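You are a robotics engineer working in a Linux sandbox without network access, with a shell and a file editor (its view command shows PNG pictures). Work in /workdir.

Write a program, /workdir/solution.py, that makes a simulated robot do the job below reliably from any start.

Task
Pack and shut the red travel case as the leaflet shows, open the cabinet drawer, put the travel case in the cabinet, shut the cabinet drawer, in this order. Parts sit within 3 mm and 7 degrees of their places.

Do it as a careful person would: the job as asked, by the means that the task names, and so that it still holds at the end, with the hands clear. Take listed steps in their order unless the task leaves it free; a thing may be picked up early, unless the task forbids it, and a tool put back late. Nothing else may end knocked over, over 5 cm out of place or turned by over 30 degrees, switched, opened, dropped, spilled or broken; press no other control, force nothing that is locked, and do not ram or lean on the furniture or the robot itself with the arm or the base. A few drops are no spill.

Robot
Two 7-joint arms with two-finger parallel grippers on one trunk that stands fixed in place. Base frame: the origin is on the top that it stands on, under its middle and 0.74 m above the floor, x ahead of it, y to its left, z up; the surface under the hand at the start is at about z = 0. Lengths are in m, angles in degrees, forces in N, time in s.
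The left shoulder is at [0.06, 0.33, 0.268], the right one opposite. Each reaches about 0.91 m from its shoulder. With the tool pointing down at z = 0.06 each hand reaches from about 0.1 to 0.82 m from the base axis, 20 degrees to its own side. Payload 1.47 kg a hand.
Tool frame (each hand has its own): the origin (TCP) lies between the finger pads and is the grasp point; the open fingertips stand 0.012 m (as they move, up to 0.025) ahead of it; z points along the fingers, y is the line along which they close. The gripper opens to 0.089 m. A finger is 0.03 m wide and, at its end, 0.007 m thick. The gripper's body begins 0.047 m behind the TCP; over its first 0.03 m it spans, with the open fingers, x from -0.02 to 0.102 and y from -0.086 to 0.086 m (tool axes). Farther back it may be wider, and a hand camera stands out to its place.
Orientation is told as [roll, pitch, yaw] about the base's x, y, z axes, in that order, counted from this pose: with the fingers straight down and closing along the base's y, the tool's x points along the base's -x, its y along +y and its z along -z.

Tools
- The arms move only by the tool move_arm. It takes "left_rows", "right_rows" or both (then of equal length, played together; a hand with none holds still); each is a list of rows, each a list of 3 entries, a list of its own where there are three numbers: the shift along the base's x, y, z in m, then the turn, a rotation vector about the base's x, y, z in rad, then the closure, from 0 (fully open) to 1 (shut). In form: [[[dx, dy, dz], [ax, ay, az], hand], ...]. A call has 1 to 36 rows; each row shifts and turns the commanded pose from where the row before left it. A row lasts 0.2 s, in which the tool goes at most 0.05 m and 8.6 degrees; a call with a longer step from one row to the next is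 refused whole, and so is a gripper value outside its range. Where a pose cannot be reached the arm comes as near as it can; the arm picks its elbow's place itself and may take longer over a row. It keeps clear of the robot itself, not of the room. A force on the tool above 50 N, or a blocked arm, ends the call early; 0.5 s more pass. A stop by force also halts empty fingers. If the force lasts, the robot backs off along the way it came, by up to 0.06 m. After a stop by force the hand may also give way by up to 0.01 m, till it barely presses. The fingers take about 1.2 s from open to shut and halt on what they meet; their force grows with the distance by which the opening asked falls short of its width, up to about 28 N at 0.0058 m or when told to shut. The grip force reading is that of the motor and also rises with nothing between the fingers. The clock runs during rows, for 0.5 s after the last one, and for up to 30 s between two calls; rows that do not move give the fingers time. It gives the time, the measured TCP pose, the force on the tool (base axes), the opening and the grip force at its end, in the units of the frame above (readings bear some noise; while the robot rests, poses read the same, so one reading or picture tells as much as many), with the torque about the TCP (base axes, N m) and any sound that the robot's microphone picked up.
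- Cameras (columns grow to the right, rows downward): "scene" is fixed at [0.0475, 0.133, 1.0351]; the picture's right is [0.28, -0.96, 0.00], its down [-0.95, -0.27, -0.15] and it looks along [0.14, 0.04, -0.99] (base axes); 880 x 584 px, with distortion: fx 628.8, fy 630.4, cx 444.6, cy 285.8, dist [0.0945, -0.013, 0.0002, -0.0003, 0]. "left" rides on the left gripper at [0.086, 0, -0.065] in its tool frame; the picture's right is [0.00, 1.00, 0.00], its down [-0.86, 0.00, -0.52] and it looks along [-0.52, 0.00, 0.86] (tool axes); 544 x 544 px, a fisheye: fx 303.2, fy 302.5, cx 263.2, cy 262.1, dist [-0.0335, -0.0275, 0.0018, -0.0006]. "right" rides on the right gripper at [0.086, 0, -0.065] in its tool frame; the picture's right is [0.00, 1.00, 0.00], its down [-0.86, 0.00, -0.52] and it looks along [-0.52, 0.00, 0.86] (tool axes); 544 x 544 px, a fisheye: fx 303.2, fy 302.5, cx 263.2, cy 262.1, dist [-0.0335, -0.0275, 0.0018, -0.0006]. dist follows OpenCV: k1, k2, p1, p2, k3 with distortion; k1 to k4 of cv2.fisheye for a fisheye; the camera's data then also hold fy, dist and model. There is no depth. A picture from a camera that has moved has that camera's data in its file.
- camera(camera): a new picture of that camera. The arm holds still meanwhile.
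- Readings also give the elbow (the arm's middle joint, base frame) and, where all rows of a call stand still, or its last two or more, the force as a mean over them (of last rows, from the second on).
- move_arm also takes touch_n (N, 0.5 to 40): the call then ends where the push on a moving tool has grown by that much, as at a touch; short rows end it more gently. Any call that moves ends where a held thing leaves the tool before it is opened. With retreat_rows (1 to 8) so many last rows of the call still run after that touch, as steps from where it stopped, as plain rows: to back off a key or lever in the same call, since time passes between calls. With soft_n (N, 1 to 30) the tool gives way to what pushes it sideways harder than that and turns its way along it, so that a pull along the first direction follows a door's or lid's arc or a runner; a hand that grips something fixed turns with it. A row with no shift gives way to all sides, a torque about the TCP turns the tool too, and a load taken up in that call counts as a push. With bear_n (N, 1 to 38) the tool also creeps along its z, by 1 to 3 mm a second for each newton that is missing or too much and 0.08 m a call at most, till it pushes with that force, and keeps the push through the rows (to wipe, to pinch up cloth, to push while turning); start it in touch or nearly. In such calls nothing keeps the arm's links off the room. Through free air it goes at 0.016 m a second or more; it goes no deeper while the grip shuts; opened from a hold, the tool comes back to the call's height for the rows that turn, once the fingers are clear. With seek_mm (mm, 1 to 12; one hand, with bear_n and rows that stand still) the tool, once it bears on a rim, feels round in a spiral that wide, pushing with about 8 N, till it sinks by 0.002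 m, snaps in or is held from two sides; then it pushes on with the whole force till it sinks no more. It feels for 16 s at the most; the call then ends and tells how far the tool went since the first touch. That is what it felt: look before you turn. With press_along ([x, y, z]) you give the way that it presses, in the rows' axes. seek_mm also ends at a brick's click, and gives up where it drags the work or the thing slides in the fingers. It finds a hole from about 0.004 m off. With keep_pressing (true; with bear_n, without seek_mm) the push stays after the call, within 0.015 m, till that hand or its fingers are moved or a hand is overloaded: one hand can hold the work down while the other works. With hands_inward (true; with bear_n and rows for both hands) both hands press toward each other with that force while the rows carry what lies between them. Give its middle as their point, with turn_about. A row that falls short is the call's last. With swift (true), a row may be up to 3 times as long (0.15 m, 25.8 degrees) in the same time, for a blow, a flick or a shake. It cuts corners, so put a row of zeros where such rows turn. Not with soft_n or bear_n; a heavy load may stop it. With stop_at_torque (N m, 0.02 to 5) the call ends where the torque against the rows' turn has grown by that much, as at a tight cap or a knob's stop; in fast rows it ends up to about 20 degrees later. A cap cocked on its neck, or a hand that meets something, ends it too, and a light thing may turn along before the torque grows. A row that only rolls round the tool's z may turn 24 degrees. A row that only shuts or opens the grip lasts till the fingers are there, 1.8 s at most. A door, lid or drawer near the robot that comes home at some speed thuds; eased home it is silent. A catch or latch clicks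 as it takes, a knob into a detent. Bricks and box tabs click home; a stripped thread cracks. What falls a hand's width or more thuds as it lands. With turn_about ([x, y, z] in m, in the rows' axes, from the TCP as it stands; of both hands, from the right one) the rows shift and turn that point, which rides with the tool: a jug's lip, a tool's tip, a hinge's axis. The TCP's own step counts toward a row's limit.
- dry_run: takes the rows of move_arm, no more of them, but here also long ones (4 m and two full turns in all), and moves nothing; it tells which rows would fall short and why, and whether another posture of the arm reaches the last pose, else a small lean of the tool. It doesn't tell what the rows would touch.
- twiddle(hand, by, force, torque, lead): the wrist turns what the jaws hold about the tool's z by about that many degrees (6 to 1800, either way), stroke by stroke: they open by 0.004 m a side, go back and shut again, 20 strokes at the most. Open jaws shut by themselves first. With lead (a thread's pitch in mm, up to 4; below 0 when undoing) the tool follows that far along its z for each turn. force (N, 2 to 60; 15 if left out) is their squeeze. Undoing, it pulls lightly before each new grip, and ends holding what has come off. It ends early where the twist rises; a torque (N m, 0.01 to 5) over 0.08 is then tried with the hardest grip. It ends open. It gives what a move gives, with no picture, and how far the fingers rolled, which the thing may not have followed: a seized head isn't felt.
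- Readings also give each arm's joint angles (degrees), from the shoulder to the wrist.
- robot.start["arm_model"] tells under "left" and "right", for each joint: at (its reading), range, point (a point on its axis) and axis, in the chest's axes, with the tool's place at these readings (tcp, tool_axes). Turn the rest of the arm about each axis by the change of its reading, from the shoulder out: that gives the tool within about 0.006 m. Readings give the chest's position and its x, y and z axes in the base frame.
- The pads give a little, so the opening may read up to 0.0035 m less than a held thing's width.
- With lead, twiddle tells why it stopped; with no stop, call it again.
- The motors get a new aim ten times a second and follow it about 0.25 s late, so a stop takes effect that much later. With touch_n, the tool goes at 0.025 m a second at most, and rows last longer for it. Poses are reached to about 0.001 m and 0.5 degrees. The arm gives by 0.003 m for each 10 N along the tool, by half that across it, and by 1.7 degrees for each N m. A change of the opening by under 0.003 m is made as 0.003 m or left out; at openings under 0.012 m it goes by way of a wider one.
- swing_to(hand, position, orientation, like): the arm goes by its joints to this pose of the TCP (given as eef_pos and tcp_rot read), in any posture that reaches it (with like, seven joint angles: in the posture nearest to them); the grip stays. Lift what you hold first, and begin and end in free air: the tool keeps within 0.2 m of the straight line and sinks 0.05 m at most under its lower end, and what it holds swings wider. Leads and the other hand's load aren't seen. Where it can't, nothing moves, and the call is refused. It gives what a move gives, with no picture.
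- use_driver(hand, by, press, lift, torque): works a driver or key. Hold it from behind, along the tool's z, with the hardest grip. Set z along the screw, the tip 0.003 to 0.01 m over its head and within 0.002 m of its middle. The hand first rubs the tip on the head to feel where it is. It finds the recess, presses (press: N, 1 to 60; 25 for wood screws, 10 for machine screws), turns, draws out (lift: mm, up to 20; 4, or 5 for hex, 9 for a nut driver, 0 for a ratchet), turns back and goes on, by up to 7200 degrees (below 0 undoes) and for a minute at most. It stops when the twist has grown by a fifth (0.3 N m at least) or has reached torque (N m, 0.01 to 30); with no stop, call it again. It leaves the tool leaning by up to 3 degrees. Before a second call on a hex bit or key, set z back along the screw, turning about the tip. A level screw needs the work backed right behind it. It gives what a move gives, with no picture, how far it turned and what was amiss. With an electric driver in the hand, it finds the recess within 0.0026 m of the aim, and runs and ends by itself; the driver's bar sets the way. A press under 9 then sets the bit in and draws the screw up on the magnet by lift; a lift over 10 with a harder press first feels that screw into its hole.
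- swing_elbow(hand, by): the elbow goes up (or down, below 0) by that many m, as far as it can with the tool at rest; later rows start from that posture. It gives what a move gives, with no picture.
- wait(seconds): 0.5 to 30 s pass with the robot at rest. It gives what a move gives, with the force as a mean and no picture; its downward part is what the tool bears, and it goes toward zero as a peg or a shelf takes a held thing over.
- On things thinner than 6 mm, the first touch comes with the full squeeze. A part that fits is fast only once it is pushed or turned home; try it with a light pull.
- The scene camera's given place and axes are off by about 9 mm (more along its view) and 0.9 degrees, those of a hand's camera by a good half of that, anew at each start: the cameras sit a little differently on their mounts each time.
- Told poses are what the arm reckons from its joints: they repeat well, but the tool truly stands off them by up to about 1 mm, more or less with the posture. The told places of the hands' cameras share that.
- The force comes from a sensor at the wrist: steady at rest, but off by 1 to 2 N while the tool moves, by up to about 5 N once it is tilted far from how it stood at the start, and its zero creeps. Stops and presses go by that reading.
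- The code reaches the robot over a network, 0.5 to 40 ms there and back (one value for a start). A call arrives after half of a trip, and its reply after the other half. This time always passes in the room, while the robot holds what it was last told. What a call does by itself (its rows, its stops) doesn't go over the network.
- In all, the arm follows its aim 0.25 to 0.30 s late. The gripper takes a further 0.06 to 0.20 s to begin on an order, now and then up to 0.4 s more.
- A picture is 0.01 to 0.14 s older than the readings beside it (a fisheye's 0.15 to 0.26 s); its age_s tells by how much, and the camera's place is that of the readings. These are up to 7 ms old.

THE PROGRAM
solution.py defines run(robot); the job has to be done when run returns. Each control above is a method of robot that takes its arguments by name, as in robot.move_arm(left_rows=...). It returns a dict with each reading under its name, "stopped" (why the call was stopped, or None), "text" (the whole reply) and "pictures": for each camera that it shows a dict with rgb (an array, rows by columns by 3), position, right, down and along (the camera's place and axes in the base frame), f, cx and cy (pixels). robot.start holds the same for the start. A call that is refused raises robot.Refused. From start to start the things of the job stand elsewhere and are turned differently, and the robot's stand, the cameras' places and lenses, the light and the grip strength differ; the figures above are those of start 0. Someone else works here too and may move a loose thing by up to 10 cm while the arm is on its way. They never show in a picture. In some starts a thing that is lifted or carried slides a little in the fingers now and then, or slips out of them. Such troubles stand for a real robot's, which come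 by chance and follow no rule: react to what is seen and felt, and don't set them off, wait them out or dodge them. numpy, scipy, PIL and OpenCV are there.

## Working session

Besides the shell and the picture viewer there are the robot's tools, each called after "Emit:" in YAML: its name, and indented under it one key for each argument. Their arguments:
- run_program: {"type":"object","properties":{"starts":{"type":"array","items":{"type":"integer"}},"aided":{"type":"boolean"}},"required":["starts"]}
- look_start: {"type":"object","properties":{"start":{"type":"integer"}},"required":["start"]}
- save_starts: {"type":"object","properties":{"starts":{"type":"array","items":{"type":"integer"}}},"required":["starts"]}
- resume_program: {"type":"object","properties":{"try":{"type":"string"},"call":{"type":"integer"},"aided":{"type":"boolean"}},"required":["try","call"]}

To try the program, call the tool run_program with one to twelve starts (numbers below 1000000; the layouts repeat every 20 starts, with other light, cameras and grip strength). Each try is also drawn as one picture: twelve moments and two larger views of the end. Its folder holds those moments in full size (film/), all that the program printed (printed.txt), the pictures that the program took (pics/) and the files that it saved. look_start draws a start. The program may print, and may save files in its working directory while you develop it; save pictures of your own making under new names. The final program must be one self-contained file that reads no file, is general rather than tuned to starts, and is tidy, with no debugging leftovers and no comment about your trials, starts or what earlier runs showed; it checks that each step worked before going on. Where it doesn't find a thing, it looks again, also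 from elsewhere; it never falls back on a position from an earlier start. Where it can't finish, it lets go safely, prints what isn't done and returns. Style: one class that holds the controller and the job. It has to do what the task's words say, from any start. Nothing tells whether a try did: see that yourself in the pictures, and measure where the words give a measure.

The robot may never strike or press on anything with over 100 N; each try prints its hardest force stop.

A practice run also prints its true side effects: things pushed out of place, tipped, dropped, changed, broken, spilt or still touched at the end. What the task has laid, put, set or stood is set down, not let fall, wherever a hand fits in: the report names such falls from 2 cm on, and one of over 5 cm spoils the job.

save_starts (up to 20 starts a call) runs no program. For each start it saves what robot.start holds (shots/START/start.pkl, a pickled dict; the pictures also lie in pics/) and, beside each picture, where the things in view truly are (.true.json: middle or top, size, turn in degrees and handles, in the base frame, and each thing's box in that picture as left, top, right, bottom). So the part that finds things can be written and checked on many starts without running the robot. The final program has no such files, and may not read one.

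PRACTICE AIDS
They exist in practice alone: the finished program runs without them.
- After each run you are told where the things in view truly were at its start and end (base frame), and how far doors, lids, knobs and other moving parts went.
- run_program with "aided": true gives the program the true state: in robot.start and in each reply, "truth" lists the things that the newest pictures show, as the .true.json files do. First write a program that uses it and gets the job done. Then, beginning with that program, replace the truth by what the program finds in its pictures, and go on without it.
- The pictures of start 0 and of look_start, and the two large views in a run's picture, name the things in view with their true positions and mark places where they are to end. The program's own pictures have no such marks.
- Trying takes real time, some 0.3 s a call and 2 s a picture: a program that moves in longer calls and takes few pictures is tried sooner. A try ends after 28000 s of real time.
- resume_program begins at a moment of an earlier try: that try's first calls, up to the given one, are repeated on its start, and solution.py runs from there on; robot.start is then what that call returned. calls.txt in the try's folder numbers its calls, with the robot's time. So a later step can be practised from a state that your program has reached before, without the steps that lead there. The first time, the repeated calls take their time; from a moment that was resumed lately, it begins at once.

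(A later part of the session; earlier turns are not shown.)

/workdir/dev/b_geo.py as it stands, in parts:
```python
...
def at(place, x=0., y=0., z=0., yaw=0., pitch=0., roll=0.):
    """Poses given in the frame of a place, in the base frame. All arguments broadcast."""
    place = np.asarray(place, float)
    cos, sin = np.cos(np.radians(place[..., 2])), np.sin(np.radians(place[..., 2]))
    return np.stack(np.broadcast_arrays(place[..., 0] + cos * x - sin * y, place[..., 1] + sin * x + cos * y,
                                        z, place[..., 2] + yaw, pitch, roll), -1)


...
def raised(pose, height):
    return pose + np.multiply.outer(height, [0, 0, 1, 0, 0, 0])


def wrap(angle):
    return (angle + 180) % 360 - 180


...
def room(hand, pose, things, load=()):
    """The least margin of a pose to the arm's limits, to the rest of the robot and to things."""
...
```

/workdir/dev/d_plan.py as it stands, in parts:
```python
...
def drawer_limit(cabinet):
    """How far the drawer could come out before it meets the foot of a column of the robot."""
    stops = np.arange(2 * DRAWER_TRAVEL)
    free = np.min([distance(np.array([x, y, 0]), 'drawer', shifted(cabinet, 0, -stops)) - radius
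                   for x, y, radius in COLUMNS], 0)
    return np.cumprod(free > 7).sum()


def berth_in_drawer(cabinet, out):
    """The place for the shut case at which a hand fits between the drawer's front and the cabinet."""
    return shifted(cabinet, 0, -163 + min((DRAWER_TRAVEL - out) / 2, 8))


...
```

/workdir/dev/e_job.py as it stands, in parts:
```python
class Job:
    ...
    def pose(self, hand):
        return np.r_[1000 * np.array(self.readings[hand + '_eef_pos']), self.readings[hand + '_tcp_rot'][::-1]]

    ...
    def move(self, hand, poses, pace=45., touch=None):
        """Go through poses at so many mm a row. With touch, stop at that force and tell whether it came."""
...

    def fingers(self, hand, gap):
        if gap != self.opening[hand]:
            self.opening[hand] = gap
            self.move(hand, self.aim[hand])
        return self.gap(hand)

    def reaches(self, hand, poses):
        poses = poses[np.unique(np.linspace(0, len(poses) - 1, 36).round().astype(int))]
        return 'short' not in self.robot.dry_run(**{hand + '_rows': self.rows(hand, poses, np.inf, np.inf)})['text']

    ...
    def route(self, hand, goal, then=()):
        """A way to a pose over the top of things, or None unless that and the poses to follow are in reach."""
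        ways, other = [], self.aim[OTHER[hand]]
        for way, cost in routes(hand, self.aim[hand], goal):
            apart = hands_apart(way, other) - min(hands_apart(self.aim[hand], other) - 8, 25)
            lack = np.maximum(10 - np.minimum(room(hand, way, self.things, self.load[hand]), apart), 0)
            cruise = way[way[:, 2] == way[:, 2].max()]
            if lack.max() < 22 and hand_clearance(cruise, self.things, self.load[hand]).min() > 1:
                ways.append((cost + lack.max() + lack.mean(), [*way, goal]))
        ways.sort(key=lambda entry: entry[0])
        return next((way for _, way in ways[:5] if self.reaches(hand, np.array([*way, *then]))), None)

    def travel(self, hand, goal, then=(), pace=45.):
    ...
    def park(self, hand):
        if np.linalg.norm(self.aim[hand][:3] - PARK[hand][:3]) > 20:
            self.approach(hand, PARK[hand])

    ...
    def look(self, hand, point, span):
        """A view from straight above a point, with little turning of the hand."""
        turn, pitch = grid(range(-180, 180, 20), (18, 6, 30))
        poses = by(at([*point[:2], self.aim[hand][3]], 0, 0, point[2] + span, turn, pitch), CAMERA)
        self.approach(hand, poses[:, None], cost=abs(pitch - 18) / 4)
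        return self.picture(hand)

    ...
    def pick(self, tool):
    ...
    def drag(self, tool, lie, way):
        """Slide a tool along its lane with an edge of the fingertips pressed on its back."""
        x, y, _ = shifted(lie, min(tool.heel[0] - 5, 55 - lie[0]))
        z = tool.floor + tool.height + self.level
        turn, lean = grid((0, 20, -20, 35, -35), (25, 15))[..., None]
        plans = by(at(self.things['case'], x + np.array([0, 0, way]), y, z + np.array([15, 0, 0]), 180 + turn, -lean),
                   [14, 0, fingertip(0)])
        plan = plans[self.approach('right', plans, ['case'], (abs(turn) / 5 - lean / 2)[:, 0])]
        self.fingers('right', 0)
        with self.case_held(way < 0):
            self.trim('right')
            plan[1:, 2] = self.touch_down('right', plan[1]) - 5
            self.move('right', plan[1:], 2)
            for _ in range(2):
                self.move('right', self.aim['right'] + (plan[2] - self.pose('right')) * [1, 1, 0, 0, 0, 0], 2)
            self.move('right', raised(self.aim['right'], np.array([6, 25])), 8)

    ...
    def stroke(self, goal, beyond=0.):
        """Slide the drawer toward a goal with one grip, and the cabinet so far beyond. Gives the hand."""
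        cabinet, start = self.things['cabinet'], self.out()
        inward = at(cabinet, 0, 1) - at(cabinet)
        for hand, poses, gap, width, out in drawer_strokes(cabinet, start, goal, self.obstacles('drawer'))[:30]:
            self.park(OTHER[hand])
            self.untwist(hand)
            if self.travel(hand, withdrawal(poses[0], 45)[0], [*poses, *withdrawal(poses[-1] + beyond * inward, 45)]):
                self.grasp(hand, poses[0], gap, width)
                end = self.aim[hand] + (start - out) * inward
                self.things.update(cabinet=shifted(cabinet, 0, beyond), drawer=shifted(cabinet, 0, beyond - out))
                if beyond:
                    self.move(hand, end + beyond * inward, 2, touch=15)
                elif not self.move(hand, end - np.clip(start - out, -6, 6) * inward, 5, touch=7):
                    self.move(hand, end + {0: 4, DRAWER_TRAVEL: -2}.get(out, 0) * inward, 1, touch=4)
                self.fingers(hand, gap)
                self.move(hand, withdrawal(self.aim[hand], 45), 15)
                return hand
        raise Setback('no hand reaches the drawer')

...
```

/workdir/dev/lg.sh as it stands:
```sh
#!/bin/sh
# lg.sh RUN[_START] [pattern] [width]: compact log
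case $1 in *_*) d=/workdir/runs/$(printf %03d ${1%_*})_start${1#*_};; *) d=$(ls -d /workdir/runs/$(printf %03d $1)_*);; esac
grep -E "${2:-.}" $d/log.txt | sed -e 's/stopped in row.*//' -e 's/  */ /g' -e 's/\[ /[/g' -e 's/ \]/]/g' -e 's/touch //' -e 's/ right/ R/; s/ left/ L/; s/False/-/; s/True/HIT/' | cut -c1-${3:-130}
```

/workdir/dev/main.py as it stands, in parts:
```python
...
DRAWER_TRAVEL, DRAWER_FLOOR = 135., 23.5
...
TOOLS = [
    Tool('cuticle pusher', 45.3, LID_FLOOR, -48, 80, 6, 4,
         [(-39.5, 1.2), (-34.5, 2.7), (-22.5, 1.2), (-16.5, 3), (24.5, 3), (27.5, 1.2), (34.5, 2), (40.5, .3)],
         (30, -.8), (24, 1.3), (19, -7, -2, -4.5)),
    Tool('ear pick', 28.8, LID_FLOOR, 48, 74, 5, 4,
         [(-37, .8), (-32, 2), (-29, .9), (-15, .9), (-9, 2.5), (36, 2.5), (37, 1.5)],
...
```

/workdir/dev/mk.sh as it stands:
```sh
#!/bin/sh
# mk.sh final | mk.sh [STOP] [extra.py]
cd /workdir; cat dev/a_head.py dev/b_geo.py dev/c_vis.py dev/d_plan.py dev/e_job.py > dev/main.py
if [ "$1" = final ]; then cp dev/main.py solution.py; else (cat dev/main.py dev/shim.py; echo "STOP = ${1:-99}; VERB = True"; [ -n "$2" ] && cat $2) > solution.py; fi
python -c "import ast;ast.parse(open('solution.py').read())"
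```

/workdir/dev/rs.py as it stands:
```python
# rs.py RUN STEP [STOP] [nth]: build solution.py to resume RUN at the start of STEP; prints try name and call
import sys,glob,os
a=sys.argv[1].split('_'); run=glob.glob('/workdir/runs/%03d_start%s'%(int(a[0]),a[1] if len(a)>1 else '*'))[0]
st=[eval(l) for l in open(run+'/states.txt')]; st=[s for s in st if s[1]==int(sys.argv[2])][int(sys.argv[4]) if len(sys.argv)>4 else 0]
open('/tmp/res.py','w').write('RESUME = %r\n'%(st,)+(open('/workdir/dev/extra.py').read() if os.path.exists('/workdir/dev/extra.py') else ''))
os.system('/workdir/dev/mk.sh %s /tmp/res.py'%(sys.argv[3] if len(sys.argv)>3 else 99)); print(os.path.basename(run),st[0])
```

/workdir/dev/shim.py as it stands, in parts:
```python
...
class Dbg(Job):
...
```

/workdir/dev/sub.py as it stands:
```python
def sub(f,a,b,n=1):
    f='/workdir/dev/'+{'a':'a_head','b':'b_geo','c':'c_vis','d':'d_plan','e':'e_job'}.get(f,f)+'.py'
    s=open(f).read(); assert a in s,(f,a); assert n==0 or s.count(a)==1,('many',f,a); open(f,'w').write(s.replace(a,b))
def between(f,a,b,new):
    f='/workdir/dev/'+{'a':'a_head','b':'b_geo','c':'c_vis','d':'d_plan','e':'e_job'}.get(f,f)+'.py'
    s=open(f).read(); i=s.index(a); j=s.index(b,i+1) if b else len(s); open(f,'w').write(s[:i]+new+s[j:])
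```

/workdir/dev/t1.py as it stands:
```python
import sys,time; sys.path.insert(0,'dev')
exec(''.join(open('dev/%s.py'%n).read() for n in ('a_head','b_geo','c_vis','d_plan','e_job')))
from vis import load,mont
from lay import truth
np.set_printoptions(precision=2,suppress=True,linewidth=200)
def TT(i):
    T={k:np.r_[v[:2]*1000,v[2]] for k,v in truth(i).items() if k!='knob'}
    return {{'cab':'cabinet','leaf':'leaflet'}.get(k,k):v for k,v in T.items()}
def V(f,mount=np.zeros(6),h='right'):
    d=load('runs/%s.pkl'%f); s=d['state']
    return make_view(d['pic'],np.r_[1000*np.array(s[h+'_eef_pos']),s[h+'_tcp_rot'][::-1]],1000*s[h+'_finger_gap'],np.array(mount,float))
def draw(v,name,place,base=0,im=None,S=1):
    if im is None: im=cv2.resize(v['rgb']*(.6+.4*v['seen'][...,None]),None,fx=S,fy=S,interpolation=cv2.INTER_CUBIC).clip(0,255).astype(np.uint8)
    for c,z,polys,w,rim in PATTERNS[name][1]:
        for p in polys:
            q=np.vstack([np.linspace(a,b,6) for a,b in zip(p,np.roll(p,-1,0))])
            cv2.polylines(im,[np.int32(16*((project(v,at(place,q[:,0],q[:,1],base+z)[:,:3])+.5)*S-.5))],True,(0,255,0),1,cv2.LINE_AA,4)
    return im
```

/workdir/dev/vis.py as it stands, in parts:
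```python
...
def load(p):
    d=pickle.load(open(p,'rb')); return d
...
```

```bash
cd /workdir && ls runs | tail -3 && dev/lg.sh 49 '' 150 | grep -vE 'DRY|dry run' | head -70
```

```text
047_start8
047_start9
049_start7
== 12 clear the drawer's way call 636 t=987 real 0
 pic 1 L [253.1 207.1 245.8 -117.7 18.3 -0.1] j [3 -59 34 152 11 80 83] t=1003
 match cabinet [358.6 285.4 -73.] d [0. -4. 0.] 0.87
 fit cabinet (array([359. , 286.7, -72.2]), 44)
 match drawer [251.5 255.4 -72.2] d [-3. 54. 0.] 0.06
 match knob [254.3 253.2 -72.2] d [-0. 10. 0.] 0.33
 R - [244.4 249.6 55.7 -162.3 10.1 0.1] off [-0.3 -0.5 -0.1] F [0.4 0.3 0.2] gap 45.2 
 closed R [243.7 250.8 56.1 -162.2 10.2 -0.1] gap 21.6 grip 27.9 F [0. 3.6 0.4]
 R HIT [244.5 251.3 55.9 -161.9 9.6 0.2] off [-21.1 -5.5 0.1] F [0.7 3.3 0.4] gap 21.6 
 stroke R
 pic 2 R [250.6 229.7 245. -141.8 18.2 -0.1] j [43 14 34 103 -24 52 50] t=1034
 match cabinet [357.1 286.1 -72.2] d [0. -24. 0.] 0.95
 fit cabinet (array([357.3, 286.6, -72.4]), 46)
 match drawer [251.1 256. -72.4] d [-3. 55.5 0.] 0.06
 match knob [251.9 253.6 -72.4] d [-0.5 9.5 0.] 0.37
 R - [243. 250.2 55.9 -162.2 10. -0.1] off [0.1 -0. 0.1] F [0.4 0.5 0.1] gap 44.8 
 closed R [242.6 250.7 55.6 -162.2 10. -0.1] gap 21.6 grip 28.1 F [-0.2 2.4 0.2]
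 R HIT [242.9 251.2 55.9 -162. 9.5 0.1] off [-21.9 -6. 0.1] F [0.2 1.5 0.6] gap 21.6 
 stroke R
 pic 3 R [249.5 228.8 245.8 -142.5 18.7 -0.1] j [44 14 33 103 -24 51 51] t=1050
 match cabinet [356.4 286.3 -72.4] d [-0. -24. 0.] 0.95
 fit cabinet (array([357.3, 286.6, -72.4]), 46)
 match drawer [251.1 256. -72.4] d [-3. 55.5 0.] 0.06
 match knob [251.7 254.1 -72.4] d [-1. 9.5 0.] 0.37
== 13 open the drawer call 680 t=1050 real 38
 pic 4 L [247.4 207.5 246.6 -118.2 18.2 0.1] j [3 -61 34 153 12 81 82] t=1065
 match cabinet [357.3 286.6 -72.4] d [0. 0. 0.] 0.93
 fit cabinet (array([359.3, 286.8, -72.3]), 46)
 match drawer [251.2 255.5 -72.3] d [-3. 53.5 0.] 0.07
 match knob [254.5 253.4 -72.3] d [0. 10. 0.] 0.35
 L - [246. 246.7 55.3 17.5 -10.2 20.] off [-0.3 0.2 0.2] F [0.5 0. 0.7] gap 44.8 
 closed L [246.3 246.7 55.5 17.4 -10.1 19.9] gap 22.0 grip 28.0 F [0.8 0.4 0.6]
 L HIT [149.1 215.9 55.3 17.1 -9.9 19.9] off [6.7 2.5 0.2] F [-0.4 -0.9 0.6] gap 22.0 
 stroke L
 MOVED drawc [-96 -31 0] 0
 pic 5 L [273. 280.9 245.1 37.6 18.2 0.] j [57 -58 -41 146 -17 90 -106] t=1094
 match cabinet [355.5 285.6 -72.3] d [0. -4. 0.] 0.60
 fit cabinet (array([356.4, 285.4, -72.8]), 31)
 match drawer [176.8 226.6 -72.8] d [3. -23. 0.] 0.83
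 R - [200.7 164.8 89.2 107.4 0.1 0.1] off [-0.2 0.9 0.2] F [0.2 0.4 0.1] gap 30.0 
 closed R [202.1 164.7 89.1 107.5 0. 0.] gap 11.6 grip 27.7 F [2.5 1.1 0.2]
 R - [197.5 163.2 89.1 107.5 0. -0.1] off [2.3 1.1 0.1] F [3.6 2.8 0.2] gap 11.6 
 R HIT [194.8 162. 88.9 107.4 -0.2 -0.4] off [5.4 1.6 -0.1] F [2.9 1.8 0.] gap 11.6 
 stroke R
 swing R [20 20 59 112 -20 58 162] [73 10 1 113 0 55 147] 
 pic 6 R [197.5 186.8 246. -112.3 18. 0.2] j [65 0 11 120 -4 42 10] t=1133
 match cabinet [354.5 284.9 -72.8] d [0. -2. 0.] 0.90
 fit cabinet (array([355.5, 285.7, -72.6]), 43)
 match drawer [172.3 231.5 -72.6] d [-3. -25. 0.] 0.82
 R - [198.4 163.4 88.6 107.3 0.1 -0.1] off [-0. 0.2 -0.4] F [0.3 -0.1 0.3] gap 30.4 
 closed R [200.9 163.9 89. 107.3 0. -0.3] gap 11.6 grip 27.8 F [3.5 2.3 0.1]
 R - [198.1 163.2 88.9 107.3 0. -0.4] off [2.5 0.9 -0.1] F [4. 3.4 0.4] gap 11.6 
 R - [192.5 161.1 88.7 107.4 0. -0.3] off [2.7 0.6 -0.3] F [3.7 2.4 0.4] gap 11.6 
 stroke R
 pic 7 R [197.7 187. 244.9 -112.9 18.1 -0.1] j [63 0 12 120 -3 42 11] t=1157
 match cabinet [353.6 285.1 -72.6] d [0. -2. 0.] 0.90
 fit cabinet (array([354.3, 285.1, -72.9]), 39)
 match drawer [172.3 232.3 -72.9] d [-3. -23.5 0.] 0.78
== 14 put the case in the drawer call 734 t=1157 real 88
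 pic 8 R [200.7 188.6 244.9 -112.9 18.1 -0.1] j [63 0 12 119 -4 42 11] t=1160
 match cabinet [354.3 285.1 -72.9] d [0. 0. 0.] 0.91
 fit cabinet (array([355.5, 285.2, -72.7]), 43)
 match drawer [172.8 231.4 -72.7] d [-3. -24.5 0.] 0.82
 pic 9 R [252.8 -175.7 121.3 147.2 17.8 -0.1] j [37 -42 16 171 -9 47 89] t=1168
 match shut case [305.7 -209.8 -0.] d [1. 0. 0.] 0.87
 R - [305.7 -209.5 29.2 179.7 -0.2 -0.1] off [-0. 0.3 -0.8] F [0.1 0.2 0.3] gap 74.8 
 closed R [305.9 -209.4 29.5 179.8 -0.2 -0.1] gap 56.0 grip 27.3 F [0.2 0.1 0.7]
 R HIT [207.7 240.5 101.4 107.4 -0.2 0.] off [0.2 1.4 49.9] F [0.3 -0.2 0.8] gap 56.0 
 MOVED caset [-88 451 44] -74; pushk [-60 493 49] -74; pickb [-62 473 32] -74; filep [-62 459 16] -73; clipf [-71 453 25] -73; twees [-73 470 42] -74;
 pic 10 R [205.2 177.9 165.7 -93. 18.1 0.] j [47 5 25 128 4 29 -17] t=1200
```

```bash
cd /workdir && cat > dev/extra.py <<'E'
_mv = Dbg.move
def mv(self, hand, poses, pace=45., touch=None):
    if touch == 15:
        a = self.aim[hand].copy(); b = np.array(poses)
        for s in np.linspace(0, 1, 11)[1:]:
            _mv(self, hand, a + s * (b - a), 2)
            f = np.array(self.readings[hand + '_ft_force'])
            print('   push', self.pose(hand), f, self.readings[hand + '_wrist_torque'])
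            if np.linalg.norm(f) > 32: break
        return False
    return _mv(self, hand, poses, pace, touch)
Dbg.move = mv
E
python dev/rs.py 47_7 12 13
```

```text
047_start7 636
```

Emit:
resume_program:
  try: "047_start7"
  call: 636
  aided: true

```text
start 7: the program ran to its end; ended at 1067 s after 63 calls; force stops 0; side effects: none; picture: runs/050_start7/film.png
truly, at the start (base frame, m): travel case middle [0.251, -0.046, 0.007], turned 84.0 degrees; knurled cuticle pusher middle [0.113, -0.184, 0.02], turned -89.0 degrees; brass ear pick middle [0.209, -0.183, 0.02], turned -89.0 degrees; pocket nail file middle [0.145, -0.184, 0.02], turned -89.0 degrees; fingernail clipper middle [0.081, -0.185, 0.021], turned -89.0 degrees; slant tweezers middle [0.241, -0.182, 0.021], turned -89.0 degrees; toenail clipper middle [0.177, -0.183, 0.022], turned -89.0 degrees; cabinet drawer middle [0.331, 0.279, 0.034], slid to 0.0 (shut 0.0, open 0.135); manicure leaflet middle [0.542, -0.181, 0.133], turned -81.0 degrees; one drawer cabinet middle [0.358, 0.287, 0.046], turned -72.0 degrees; toenail clipper elastic middle [0.264, -0.069, 0.008], slid to -0.0 (shut 0.0, open 0.004); slant tweezers elastic middle [0.248, -0.068, 0.007], slid to -0.0 (shut 0.0, open 0.004); fingernail clipper elastic middle [0.232, -0.066, 0.007], slid to -0.0 (shut 0.0, open 0.004); pocket nail file elastic middle [0.207, -0.064, 0.009], slid to -0.0 (shut 0.0, open 0.004); brass ear pick elastic middle [0.191, -0.062, 0.009], slid to -0.0 (shut 0.0, open 0.004); tool rest middle [0.161, -0.183, 0.009], turned -89.0 degrees
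truly, at the end (base frame, m): travel case middle [0.307, -0.209, 0.007], turned 1.0 degrees; cabinet drawer middle [0.345, 0.285, 0.034], slid to -0.0 (shut 0.0, open 0.135); one drawer cabinet middle [0.372, 0.293, 0.046], turned -73.0 degrees; tool rest middle [0.218, -0.043, 0.009], turned -69.0 degrees
truly, parts that move: cabinet drawer slides from 0 (shut) to 135 (open) mm: 0 at the start, 0 to 0.1 on the way, -0 at the end; toenail clipper elastic slides from 0 (shut) to 4 (open) mm: -0 at the start, -0 to -0 on the way, -0 at the end; slant tweezers elastic slides from 0 (shut) to 4 (open) mm: -0 at the start, -0 to -0 on the way, -0 at the end; fingernail clipper elastic slides from 0 (shut) to 4 (open) mm: -0 at the start, -0 to -0 on the way, -0 at the end; pocket nail file elastic slides from 0 (shut) to 4 (open) mm: -0 at the start, -0 to -0 on the way, -0 at the end; brass ear pick elastic slides from 0 (shut) to 4 (open) mm: -0 at the start, -0 to -0 on the way, -0 at the end; travel case lid turns from 0 (shut) to 180 (open) degrees: -0 at the start, -0 to -0 on the way, -0 at the end
Done.
```

```bash
cd /workdir && dev/lg.sh 50 '' 150 | grep -vE 'DRY|dry run|match' | head -70
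```

```text
== 12 clear the drawer's way call 636 t=987 real 0
 pic 1 L [252.6 207.8 245.9 -117.6 18.2 0.3] j [3 -59 34 153 11 80 83] t=1003
 fit cabinet (array([359.3, 285.4, -72.3]), 44)
 R - [243.8 248.8 56.3 -162.3 10. 0.2] off [-1.1 -0.1 0.5] F [0.2 0.3 0.4] gap 45.2 
 closed R [243. 250.4 56.9 -162.2 10. 0.] gap 21.6 grip 28.4 F [0. 3.7 0.3]
 push [243. 250.5 56.9 -162.2 10. 0.] [-2.6 0.9 1.9] [-0.2, 0.02, -0.05]
 push [243.1 250.5 56.9 -162.1 9.8 0.] [-6.2 -2.7 3.] [0.09, 0.11, -0.08]
 push [243.1 250.5 57. -162.1 9.7 0.1] [-8. -4.6 4.2] [-0.16, 0.04, -0.13]
 push [243.2 250.5 57. -162. 9.6 0.2] [-10.3 -5.2 4.3] [0.0, 0.16, -0.13]
 push [243.2 250.6 57. -161.9 9.4 0.3] [-12.9 -9.2 6.4] [-0.1, 0.15, -0.18]
 push [244.1 251.3 56.6 -161.7 9.3 0.4] [-13.9 -7.7 6.2] [-0.17, 0.12, -0.08]
 push [246.4 252.4 56.2 -161.7 9.3 0.4] [-13.1 -6.9 4.8] [-0.1, 0.18, -0.05]
 push [247.9 253.1 55.8 -161.7 9.3 0.3] [-13.6 -4.4 3.1] [-0.03, 0.14, -0.02]
 push [249.9 254. 55.6 -161.7 9.3 0.3] [-14. -5.1 3.7] [-0.15, 0.1, -0.11]
 push [253.8 254.5 55.1 -161.7 9.3 0.3] [-12.6 -4.2 2.5] [-0.23, 0.04, -0.06]
 stroke R
 MOVED drawc [8 2 0] 0; cabio [8 3 0] 0
 pic 2 R [250.8 228.8 245.2 -142.1 18. 0.1] j [43 14 34 103 -24 52 51] t=1043
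 fit cabinet (array([364.5, 289. , -72.4]), 46)
 R - [249.3 252.7 55.6 -162.4 10. 0.1] off [-0.8 0.1 -0.2] F [0.8 0.3 0.1] gap 44.8 
 closed R [249.2 253. 55.7 -162.4 10.1 0.1] gap 21.6 grip 27.8 F [0.1 2.5 0.]
 push [249.3 253. 55.7 -162.4 10. 0.1] [-3.2 -1.1 1.6] [-0.19, -0.02, -0.06]
 push [249.3 253. 55.7 -162.3 9.9 0.1] [-5. -3.3 2.5] [0.01, 0.04, -0.09]
 push [249.3 253. 55.7 -162.3 9.8 0.2] [-6.4 -3. 2.1] [0.02, 0.1, -0.05]
 push [249.3 253.1 55.7 -162.3 9.7 0.2] [-7.9 -5. 3.] [0.0, 0.15, -0.11]
 push [249.4 253.1 55.7 -162.2 9.6 0.3] [-9.7 -7.6 4.4] [0.0, 0.13, -0.11]
 push [249.4 253.1 55.8 -162.2 9.5 0.3] [-11.4 -9.2 5.5] [-0.08, 0.14, -0.11]
 push [251.3 255.1 55.6 -162.2 9.5 0.3] [-10.9 -7.1 4.8] [-0.14, 0.13, -0.17]
 push [252. 255.6 55.5 -162.1 9.5 0.3] [-11.6 -6.5 3.7] [-0.02, 0.1, -0.1]
 push [252.5 256.1 55.7 -162.1 9.4 0.3] [-12.9 -6.9 3.] [-0.03, 0.13, -0.15]
 push [255.9 257.5 55.4 -162. 9.5 0.3] [-10.5 -4.2 1.8] [-0.1, 0.15, -0.13]
 stroke R
 MOVED drawc [6 4 0] 0; cabio [6 3 0] -1
 pic 3 R [250.4 229.9 245.7 -142.6 17.9 -0.3] j [43 14 34 102 -24 52 51] t=1067
 fit cabinet (array([370.5, 291.8, -73.]), 46)
Done.
```

```bash
cd /workdir && rm dev/extra.py && cat > /tmp/ed.py <<'E'
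exec(open('dev/sub.py').read())
sub('e',"""    def fingers(self, hand, gap):""",'''    def shove(self, hand, pose):
        """Go level to a pose against friction, making up for what the arm gives, and ease off there."""
        for _ in range(3):
            self.move(hand, self.aim[hand] + (pose - self.pose(hand)) * [1, 1, 0, 0, 0, 0], 2)
        self.move(hand, np.r_[self.pose(hand)[:2], self.aim[hand][2:]], 3)

    def fingers(self, hand, gap):''')
sub('e',"""            self.move('right', plan[1:], 2)
            for _ in range(2):
                self.move('right', self.aim['right'] + (plan[2] - self.pose('right')) * [1, 1, 0, 0, 0, 0], 2)
""","""            self.move('right', plan[1], 2)
            self.shove('right', plan[2])
""")
sub('e',"self.move(hand, end + beyond * inward, 2, touch=15)","self.shove(hand, end + beyond * inward)")
sub('d',"free > 7","free > 9")
sub('d',"-163 + min((DRAWER_TRAVEL - out) / 2, 8)","-163 + (DRAWER_TRAVEL - out) / 2")
sub('e',"""                ways.append((cost + lack.max() + lack.mean(), [*way, goal]))
        ways.sort(key=lambda entry: entry[0])
        return next((way for _, way in ways[:5] if self.reaches(hand, np.array([*way, *then]))), None)
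""",'''                ways.append((cost + lack.max() + lack.mean(), way))
        ways.sort(key=lambda entry: entry[0])
        ways = ([*self.kept_low(hand, way), goal] for _, way in ways[:5])
        return next((way for way in ways if self.reaches(hand, np.array([*way, *then]))), None)

    def kept_low(self, hand, way):
        """With a load, a way rises only where it has to."""
        low = raised(way, np.minimum(self.aim[hand][2] - way[:, 2], 0))
        count = np.cumprod(room(hand, low, self.things, self.load[hand]) > 12).sum() if len(self.load[hand]) else 0
        return [*low[:count], *way[count - 1:]] if count else way
''')
E
python /tmp/ed.py; python dev/rs.py 47_7 12
```

```text
047_start7 636
```

Emit:
resume_program:
  try: "047_start7"
  call: 636
  aided: true

```text
start 7: the program ran to its end; ended at 1295 s after 168 calls; force stops 0; side effects: none; picture: runs/051_start7/film.png
truly, at the start (base frame, m): travel case middle [0.251, -0.046, 0.007], turned 84.0 degrees; knurled cuticle pusher middle [0.113, -0.184, 0.02], turned -89.0 degrees; brass ear pick middle [0.209, -0.183, 0.02], turned -89.0 degrees; pocket nail file middle [0.145, -0.184, 0.02], turned -89.0 degrees; fingernail clipper middle [0.081, -0.185, 0.021], turned -89.0 degrees; slant tweezers middle [0.241, -0.182, 0.021], turned -89.0 degrees; toenail clipper middle [0.177, -0.183, 0.022], turned -89.0 degrees; cabinet drawer middle [0.331, 0.279, 0.034], slid to 0.0 (shut 0.0, open 0.135); manicure leaflet middle [0.542, -0.181, 0.133], turned -81.0 degrees; one drawer cabinet middle [0.358, 0.287, 0.046], turned -72.0 degrees; toenail clipper elastic middle [0.264, -0.069, 0.008], slid to -0.0 (shut 0.0, open 0.004); slant tweezers elastic middle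 [0.248, -0.068, 0.007], slid to -0.0 (shut 0.0, open 0.004); fingernail clipper elastic middle [0.232, -0.066, 0.007], slid to -0.0 (shut 0.0, open 0.004); pocket nail file elastic middle [0.207, -0.064, 0.009], slid to -0.0 (shut 0.0, open 0.004); brass ear pick elastic middle [0.191, -0.062, 0.009], slid to -0.0 (shut 0.0, open 0.004); tool rest middle [0.161, -0.183, 0.009], turned -89.0 degrees
truly, at the end (base frame, m): cabinet drawer middle [0.357, 0.285, 0.034], slid to 0.0 (shut 0.0, open 0.135); one drawer cabinet middle [0.384, 0.294, 0.046], turned -71.0 degrees
truly, parts that move: cabinet drawer slides from 0 (shut) to 135 (open) mm: 0 at the start, 0 to 129.3 on the way, 0 at the end; toenail clipper elastic slides from 0 (shut) to 4 (open) mm: -0 at the start, -0 to -0 on the way, -0 at the end; slant tweezers elastic slides from 0 (shut) to 4 (open) mm: -0 at the start, -0 to -0 on the way, -0 at the end; fingernail clipper elastic slides from 0 (shut) to 4 (open) mm: -0 at the start, -0 to -0 on the way, -0 at the end; pocket nail file elastic slides from 0 (shut) to 4 (open) mm: -0 at the start, -0 to -0 on the way, -0 at the end; brass ear pick elastic slides from 0 (shut) to 4 (open) mm: -0 at the start, -0 to -0 on the way, -0 at the end; travel case lid turns from 0 (shut) to 180 (open) degrees: -0 at the start, -0 to 0.1 on the way, -0 at the end
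Done.
```

```bash
cd /workdir && dev/lg.sh 51 '' 150 | grep -vE 'DRY|dry run|match cab|match knob' | head -90
```

```text
== 12 clear the drawer's way call 636 t=987 real 0
 pic 1 L [252.5 207.1 246. -117.7 18.3 0.3] j [3 -59 34 153 11 80 83] t=1003
 fit cabinet (array([359.5, 285.5, -72.2]), 44)
 match drawer [251.4 254. -72.2] d [-3. 53.5 0.] 0.07
 R - [244.7 248.9 56.5 -162.2 10.1 0.1] off [-0.4 0. 0.7] F [0.3 0.4 0.3] gap 45.2 
 closed R [243.2 250.4 56.9 -162.1 10.1 0.] gap 21.6 grip 27.6 F [-0.1 2.9 0.1]
 stroke R
 MOVED drawc [20 4 0] 0; cabio [21 5 0] 0
 pic 2 R [253.1 229. 245.9 -142.4 18.2 -0.4] j [43 14 34 103 -24 52 50] t=1038
 fit cabinet (array([376.9, 291.3, -71.6]), 46)
 match drawer [269.7 258.7 -71.6] d [-3. 54. 0.] 0.06
 R - [263. 252.7 56.4 -161.5 10.1 -0.1] off [0.1 -0.6 0.6] F [0.2 0.1 0.2] gap 44.8 
 closed R [262.3 253.7 56.5 -161.4 10.1 -0.3] gap 21.6 grip 28.3 F [-0.2 3.1 0.2]
 stroke R
 MOVED drawc [6 2 0] 0; cabio [5 3 0] 0
 pic 3 R [253.2 227.9 246. -141.7 18.2 -0.2] j [43 14 34 103 -24 52 50] t=1058
 fit cabinet (array([382.1, 293.4, -71.7]), 46)
 match drawer [274.8 261.1 -71.7] d [-3. 54. 0.] 0.06
== 13 open the drawer call 685 t=1058 real 47
 pic 4 L [289.4 326.4 245.5 102.1 18.1 0.1] j [9 -57 -20 156 0 75 -80] t=1072
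 fit cabinet (array([384.6, 293.9, -71.7]), 41)
 match drawer [276.8 261.4 -71.7] d [-3. 53.5 0.] 0.06
 L - [271.8 252.4 56. 18.3 -10.1 19.7] off [-0.2 0.1 0.9] F [0. 0. 0.9] gap 44.8 
 closed L [271.6 252.1 55.9 18.2 -10.1 19.7] gap 22.0 grip 27.7 F [0.1 -0.5 0.9]
 L HIT [151.5 212.4 55.4 18. -10. 19.8] off [1.9 0.7 0.3] F [-0.8 2.2 1.4] gap 22.0 
 stroke L
 MOVED drawc [-120 -39 0] 0
 pic 5 L [288.9 283.9 245.7 38.2 17.9 -0.1] j [46 -47 -35 145 -10 85 -117] t=1099
 fit cabinet (array([380.7, 292.3, -71.8]), 28)
 match drawer [178.1 228.3 -71.8] d [-2.5 -46.5 0.] 0.83
 R - [205.6 160.7 89.3 108. -0.1 -0.1] off [0.6 -0.1 0.3] F [0. 0.4 0.1] gap 30.0 
 closed R [205.7 160.7 89.4 108.2 -0.1 -0.1] gap 11.6 grip 27.5 F [0.8 -0.3 0.3]
 R - [204.9 160.4 89.1 108.2 -0.1 -0.3] off [4.2 1. 0.1] F [5.3 4.3 0.2] gap 11.6 
 R HIT [204.4 160.2 89.1 108.2 -0.2 -0.3] off [11.3 3.3 0.1] F [2.2 1. 0.1] gap 11.6 
 stroke R
 swing R [19 20 59 112 -21 58 160] [71 10 2 113 0 55 146] 
 pic 6 R [212.5 187.9 245.4 -111.8 17.7 0.] j [62 0 11 118 -2 42 7] t=1137
 fit cabinet (array([377.9, 292. , -71.9]), 37)
 match drawer [175.5 229. -71.9] d [-3. -46. 0.] 0.85
== 14 put the case in the drawer call 730 t=1137 real 90
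 pic 7 R [214.3 189.4 245.8 -111.8 17.7 0.] j [62 1 11 118 -2 42 7] t=1140
 fit cabinet (array([378.2, 292.2, -71.7]), 38)
 match drawer [175.5 228.2 -71.7] d [-3. -46.5 0.] 0.85
 pic 8 R [252.7 -176.8 121.3 148.3 18. 0.1] j [38 -42 15 172 -10 47 88] t=1149
 match shut case [305.7 -209.8 -0.] d [1. 0. 0.] 0.87
 R - [305.8 -209.4 30. 179.9 -0.3 0.] off [0.1 0.4 0.] F [0. 0.2 0.4] gap 75.6 
 closed R [305.7 -209.3 30.1 179.9 -0.3 0.] gap 56.0 grip 27.5 F [0.3 0.3 0.5]
 R HIT [229.3 242.4 53.6 -71.5 0.2 -0.1] off [0.8 -0.2 2.1] F [0.9 1. 0.3] gap 56.0 
 MOVED caset [-81 450 23] 108; drawc [-3 -2 0] 0
 pic 9 R [248.5 183.6 165.6 -71.4 18.1 0.] j [61 10 4 119 18 37 -55] t=1178
 match shut case [224.9 239.9 -251.5] d [-1. 5. 0.] 0.93
== 15 shut the drawer call 755 t=1178 real 126
 MOVED caset [3 1 0] 0; drawc [4 1 0] 0
 pic 10 L [209.6 191.3 246.2 -117.9 17.6 -0.4] j [5 -67 37 152 16 88 84] t=1193
 fit cabinet (array([380. , 291.8, -71.6]), 38)
 match drawer [179. 227.7 -71.6] d [-2.5 -45. 0.] 0.86
 L - [151.5 211.8 55.4 18.4 -10.3 19.8] off [0.7 0.5 0.3] F [0. 0. 0.6] gap 45.2 
 closed L [151.7 211. 55.3 18.3 -10.3 19.6] gap 22.0 grip 27.7 F [1.4 -2.4 0.8]
 L - [261. 247.7 55.6 17.9 -10.1 19.7] off [-0.8 -0.5 0.5] F [-2.4 -1.4 1.] gap 22.0 
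 L - [270.6 250.8 55.4 18. -10.2 19.8] off [-0.7 -0.6 0.3] F [-3.8 -2.9 1.1] gap 22.0 
 stroke L
 MOVED caset [119 40 0] 0; drawc [119 40 0] 0
 pic 11 L [357.5 283.7 245. 18.1 18.4 0.] j [56 -28 -45 131 -9 85 -142] t=1226
 fit cabinet (array([384.1, 293.1, -71.4]), 45)
 match drawer [277. 260.2 -71.4] d [-3. 54. 0.] 0.06
== 16 tidy up call 777 t=1226 real 159
 swing L [56 -28 -45 131 -9 85 -142] [11 -19 -6 132 4 84 -157] 
 pic 12 R [226. -104.7 151.7 -81.9 18. 0.] j [54 -44 -11 170 9 43 -58] t=1251
 match rest [216.9 -43.8 -69.] d [0. -1. 0.] 0.96
 R - [313. -7.1 32.2 -158.7 -0.3 0.] off [-0.1 -0.2 0.2] F [0.1 0.2 0.6] gap 63.1 
 closed R [313. -7.1 32.4 -158.7 -0.3 0.] gap 40.0 grip 26.9 F [-0.4 -0.4 1.6]
 R - [262.6 -182.7 32.3 -179.3 0.1 -0.1] off [0.5 -0.5 0.3] F [0.5 0.6 0.7] gap 40.0 
 MOVED restt [-56 -141 0] -20
 pic 13 R [218.6 -204.2 151.7 -19. 17.6 0.2] j [66 -53 -40 163 -16 71 -113] t=1285
 match rest [160.2 -185. -89.5] d [1. 1. -0.5] 0.95
Done.
```

```bash
cd /workdir && python - <<'E'
exec(open('dev/sub.py').read())
sub('d',"free > 9","free > 16")
E
cat > dev/x_drop.py <<'E'
def tr(self, tool):
    for k, v in self.T.items():
        if k.endswith(tool.name): print('   TRUE', tool.name, v['centre'], v['yaw'], v.get('tilt'), v.get('foot_top_z'))
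def drop(self, tool, share, roll=0, pitch=0):
    self.park('left'); self.pick(tool)
    goal = at(self.things['case'], 68, -28.8, 64)
    a = self.aim['right'].copy(); goal[3] = a[3] + wrap(goal[3] - a[3]); goal[4:] = pitch, roll
    rows = self.rows('right', [goal], 35, 8.3); k = int(share * len(rows))
    rows = [[r[0], r[1], 1.0 if i < k else .7] for i, r in enumerate(rows)]
    self.readings = self.robot.move_arm(right_rows=rows); self.aim['right'] = self.pose('right'); self.load['right'] = []; self.opening['right'] = 27
    return a + share * (goal - a)
def pack(self, tool):
    i = TOOLS.index(tool)
    p = drop(self, tool, SHARES[i])
    for d in (-35, 35):
        self.look('right', [p[0] + d, p[1] + 20, 0], 190)
    tr(self, tool)
Dbg.pack = pack
E
(cat dev/x_drop.py; echo "SHARES=[.45,.3,.6,.5,.35,.55]") > dev/extra.py; python dev/rs.py 47_8 5 11; dev/lg.sh 47_8 'plan_table'; dev/lg.sh 47_11 'plan_table';  dev/lg.sh 41_2 'plan_table';  dev/lg.sh 41_3 'plan_table'
```

```text
047_start8 136
 plan_table (array([270., 40., -130.]), array([321.5, -156.4, -102.5]))
 plan_table (array([330., -160., -120.]), array([328.7, -347.1, -55.]))
 plan_table (array([330., 0., -140.]), array([351.7, -220.1, -60.5]))
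 plan_table (array([230., 140., -110.]), array([352.5, -171.1, -121.]))
```

Emit:
resume_program:
  try: "047_start8"
  call: 136
  aided: true

```text
start 8: the program ran to its end; ended at 368 s after 134 calls; force stops 0; side effects: none; picture: runs/052_start8/film.png
truly, at the start (base frame, m): travel case middle [0.304, -0.028, 0.007], turned -74.0 degrees; knurled cuticle pusher middle [0.235, -0.201, 0.02], turned -83.0 degrees; brass ear pick middle [0.33, -0.189, 0.02], turned -83.0 degrees; pocket nail file middle [0.266, -0.197, 0.02], turned -83.0 degrees; fingernail clipper middle [0.203, -0.205, 0.021], turned -83.0 degrees; slant tweezers middle [0.362, -0.185, 0.021], turned -83.0 degrees; toenail clipper middle [0.298, -0.193, 0.022], turned -83.0 degrees; cabinet drawer middle [0.401, 0.362, 0.034], slid to 0.0 (shut 0.0, open 0.135); manicure leaflet middle [0.534, -0.071, 0.133], turned -81.0 degrees; one drawer cabinet middle [0.429, 0.356, 0.046], turned -102.0 degrees; travel case lid middle [0.36, -0.012, 0.004], turned to 180.0 degrees (shut 0.0, open 180.0); knurled cuticle pusher elastic middle [0.37, 0.013, 0.009], slid to -0.0 (shut 0.0, open 0.004); brass ear pick elastic middle [0.354, 0.009, 0.009], slid to -0.0 (shut 0.0, open 0.004); pocket nail file elastic middle [0.338, 0.004, 0.009], slid to -0.0 (shut 0.0, open 0.004); fingernail clipper elastic middle [0.315, -0.002, 0.007], slid to -0.0 (shut 0.0, open 0.004); slant tweezers elastic middle [0.299, -0.006, 0.007], slid to -0.0 (shut 0.0, open 0.004)
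truly, at the end (base frame, m): travel case middle [0.247, 0.058, 0.007], turned -131.0 degrees; knurled cuticle pusher middle [0.241, -0.068, 0.007], turned -118.0 degrees; brass ear pick middle [0.333, -0.104, 0.011], turned -113.0 degrees; pocket nail file middle [0.256, -0.039, 0.017], turned -120.0 degrees; fingernail clipper middle [0.221, -0.06, 0.003], turned -104.0 degrees; slant tweezers middle [0.282, -0.049, 0.003], turned -140.0 degrees; toenail clipper middle [0.299, -0.084, 0.009], turned -126.0 degrees; cabinet drawer middle [0.401, 0.362, 0.034], slid to 0.0 (shut 0.0, open 0.135); travel case lid middle [0.291, 0.02, 0.004], turned to 180.0 degrees (shut 0.0, open 180.0); tool rest middle [0.322, -0.156, 0.009], turned -103.0 degrees; knurled cuticle pusher elastic middle [0.318, 0.026, 0.009], slid to -0.0 (shut 0.0, open 0.004); brass ear pick elastic middle [0.306, 0.037, 0.009], slid to -0.0 (shut 0.0, open 0.004); pocket nail file elastic middle [0.293, 0.047, 0.009], slid to -0.0 (shut 0.0, open 0.004); fingernail clipper elastic middle [0.275, 0.063, 0.007], slid to -0.0 (shut 0.0, open 0.004); slant tweezers elastic middle [0.262, 0.074, 0.007], slid to -0.0 (shut 0.0, open 0.004); toenail clipper elastic middle [0.25, 0.085, 0.008], slid to -0.0 (shut 0.0, open 0.004)
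truly, parts that move: cabinet drawer slides from 0 (shut) to 135 (open) mm: 0 at the start, 0 to 0 on the way, 0 at the end; travel case lid turns from 0 (shut) to 180 (open) degrees: 180 at the start, 180 to 181 on the way, 180 at the end; knurled cuticle pusher elastic slides from 0 (shut) to 4 (open) mm: -0 at the start, -0 to -0 on the way, -0 at the end; brass ear pick elastic slides from 0 (shut) to 4 (open) mm: -0 at the start, -0 to -0 on the way, -0 at the end; pocket nail file elastic slides from 0 (shut) to 4 (open) mm: -0 at the start, -0 to -0 on the way, -0 at the end; fingernail clipper elastic slides from 0 (shut) to 4 (open) mm: -0 at the start, -0 to -0 on the way, -0 at the end; slant tweezers elastic slides from 0 (shut) to 4 (open) mm: -0 at the start, -0 to -0 on the way, -0 at the end; toenail clipper elastic slides from 0 (shut) to 4 (open) mm: -0 at the start, -0 to -0 on the way, -0 at the end
Done.
```

```bash
cd /workdir && dev/lg.sh 52 'TRUE|pic|^[a-z]' 150; python dev/sh.py 52 17 18 S=1.9 raw=1
```

```text
 pic 1 R [269.2 -176.1 90.2 -102.7 -0.2 -0.3] j [52 -29 -19 168 -14 41 -30] t=218
 pic 2 R [225.1 -132.4 101.9 -70.9 18. -0.3] j [64 -42 -34 174 -8 37 -65] t=234
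 pic 3 R [294.5 -131.3 101.5 -70.9 18. -0.3] j [71 -28 -45 163 -4 34 -76] t=238
 TRUE cuticle pusher [0.241, -0.068, 0.007] -118.0 169 [-0.003, 0.017]
== 6 pack the ear pick call 159 t=238 real 20
 pic 4 R [360.2 -204.5 89.7 -102.5 -0.1 -0.2] j [24 -13 -2 156 0 36 -54] t=244
 match ear pick [369. -167.1 -102.5] d [-0.8 -0.4 0.] 0.63
 MOVED pickb [-36 63 -9] -10
 pic 5 R [218.9 -109. 101.9 169.4 18. 0.] j [31 -38 42 170 12 36 68] t=262
 pic 6 R [288. -108.6 101.3 169.5 17.9 0.1] j [15 -27 41 165 3 28 62] t=265
 TRUE ear pick [0.333, -0.104, 0.011] -113.0 15 [0.0, 0.023]
 pic 7 R [298. -194.5 89.8 -102.7 0.1 0.] j [36 -25 -7 166 -5 38 -44] t=272
 pic 8 R [227.4 -110.1 101.5 -70.7 18.2 -0.4] j [59 -33 -18 172 12 33 -76] t=288
 pic 9 R [297. -110.3 101.8 -70.8 17.6 -0.1] j [60 -20 -27 161 14 33 -86] t=293
 TRUE nail file [0.256, -0.039, 0.017] -120.0 11 [0.007, 0.027]
 pic 10 R [238.4 -169.2 90.3 -102.3 -0.3 -0.1] j [43 -34 -1 172 -1 42 -34] t=298
 pic 11 R [205. -119.5 101.6 -71.1 17.8 0.1] j [58 -41 -16 176 8 35 -71] t=314
 pic 12 R [275.1 -119.9 101.6 -71.1 17.9 0.1] j [59 -26 -26 166 10 33 -82] t=317
 TRUE fingernail clipper [0.221, -0.06, 0.003] -104.0 0 [0.0, 0.007]
 pic 13 R [330.8 -195. 89.9 -102.4 -0.1 0.] j [37 -18 -12 161 -6 37 -46] t=322
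 pic 14 R [271.6 -161.2 101.1 -71.1 18. -0.3] j [54 -34 -31 169 1 37 -83] t=339
 pic 15 R [341. -160.4 101.6 -71.2 17.9 0.2] j [61 -19 -41 157 8 36 -93] t=343
 TRUE toenail clipper [0.299, -0.085, 0.009] -126.0 85 [-0.003, 0.021]
 pic 16 R [395.5 -195.8 90.1 -102.6 0. -0.1] j [48 -7 -27 149 -5 37 -51] t=347
 pic 17 R [193.8 -73.9 102.1 -171.2 17.9 0.] j [54 -31 18 170 -12 31 72] t=365
 pic 18 R [264.2 -74.5 101.8 -171.2 17.9 0.] j [43 -22 13 166 -19 24 64] t=368
 TRUE tweezers [0.282, -0.049, 0.003] -140.0 0 [0.0, 0.005]
```

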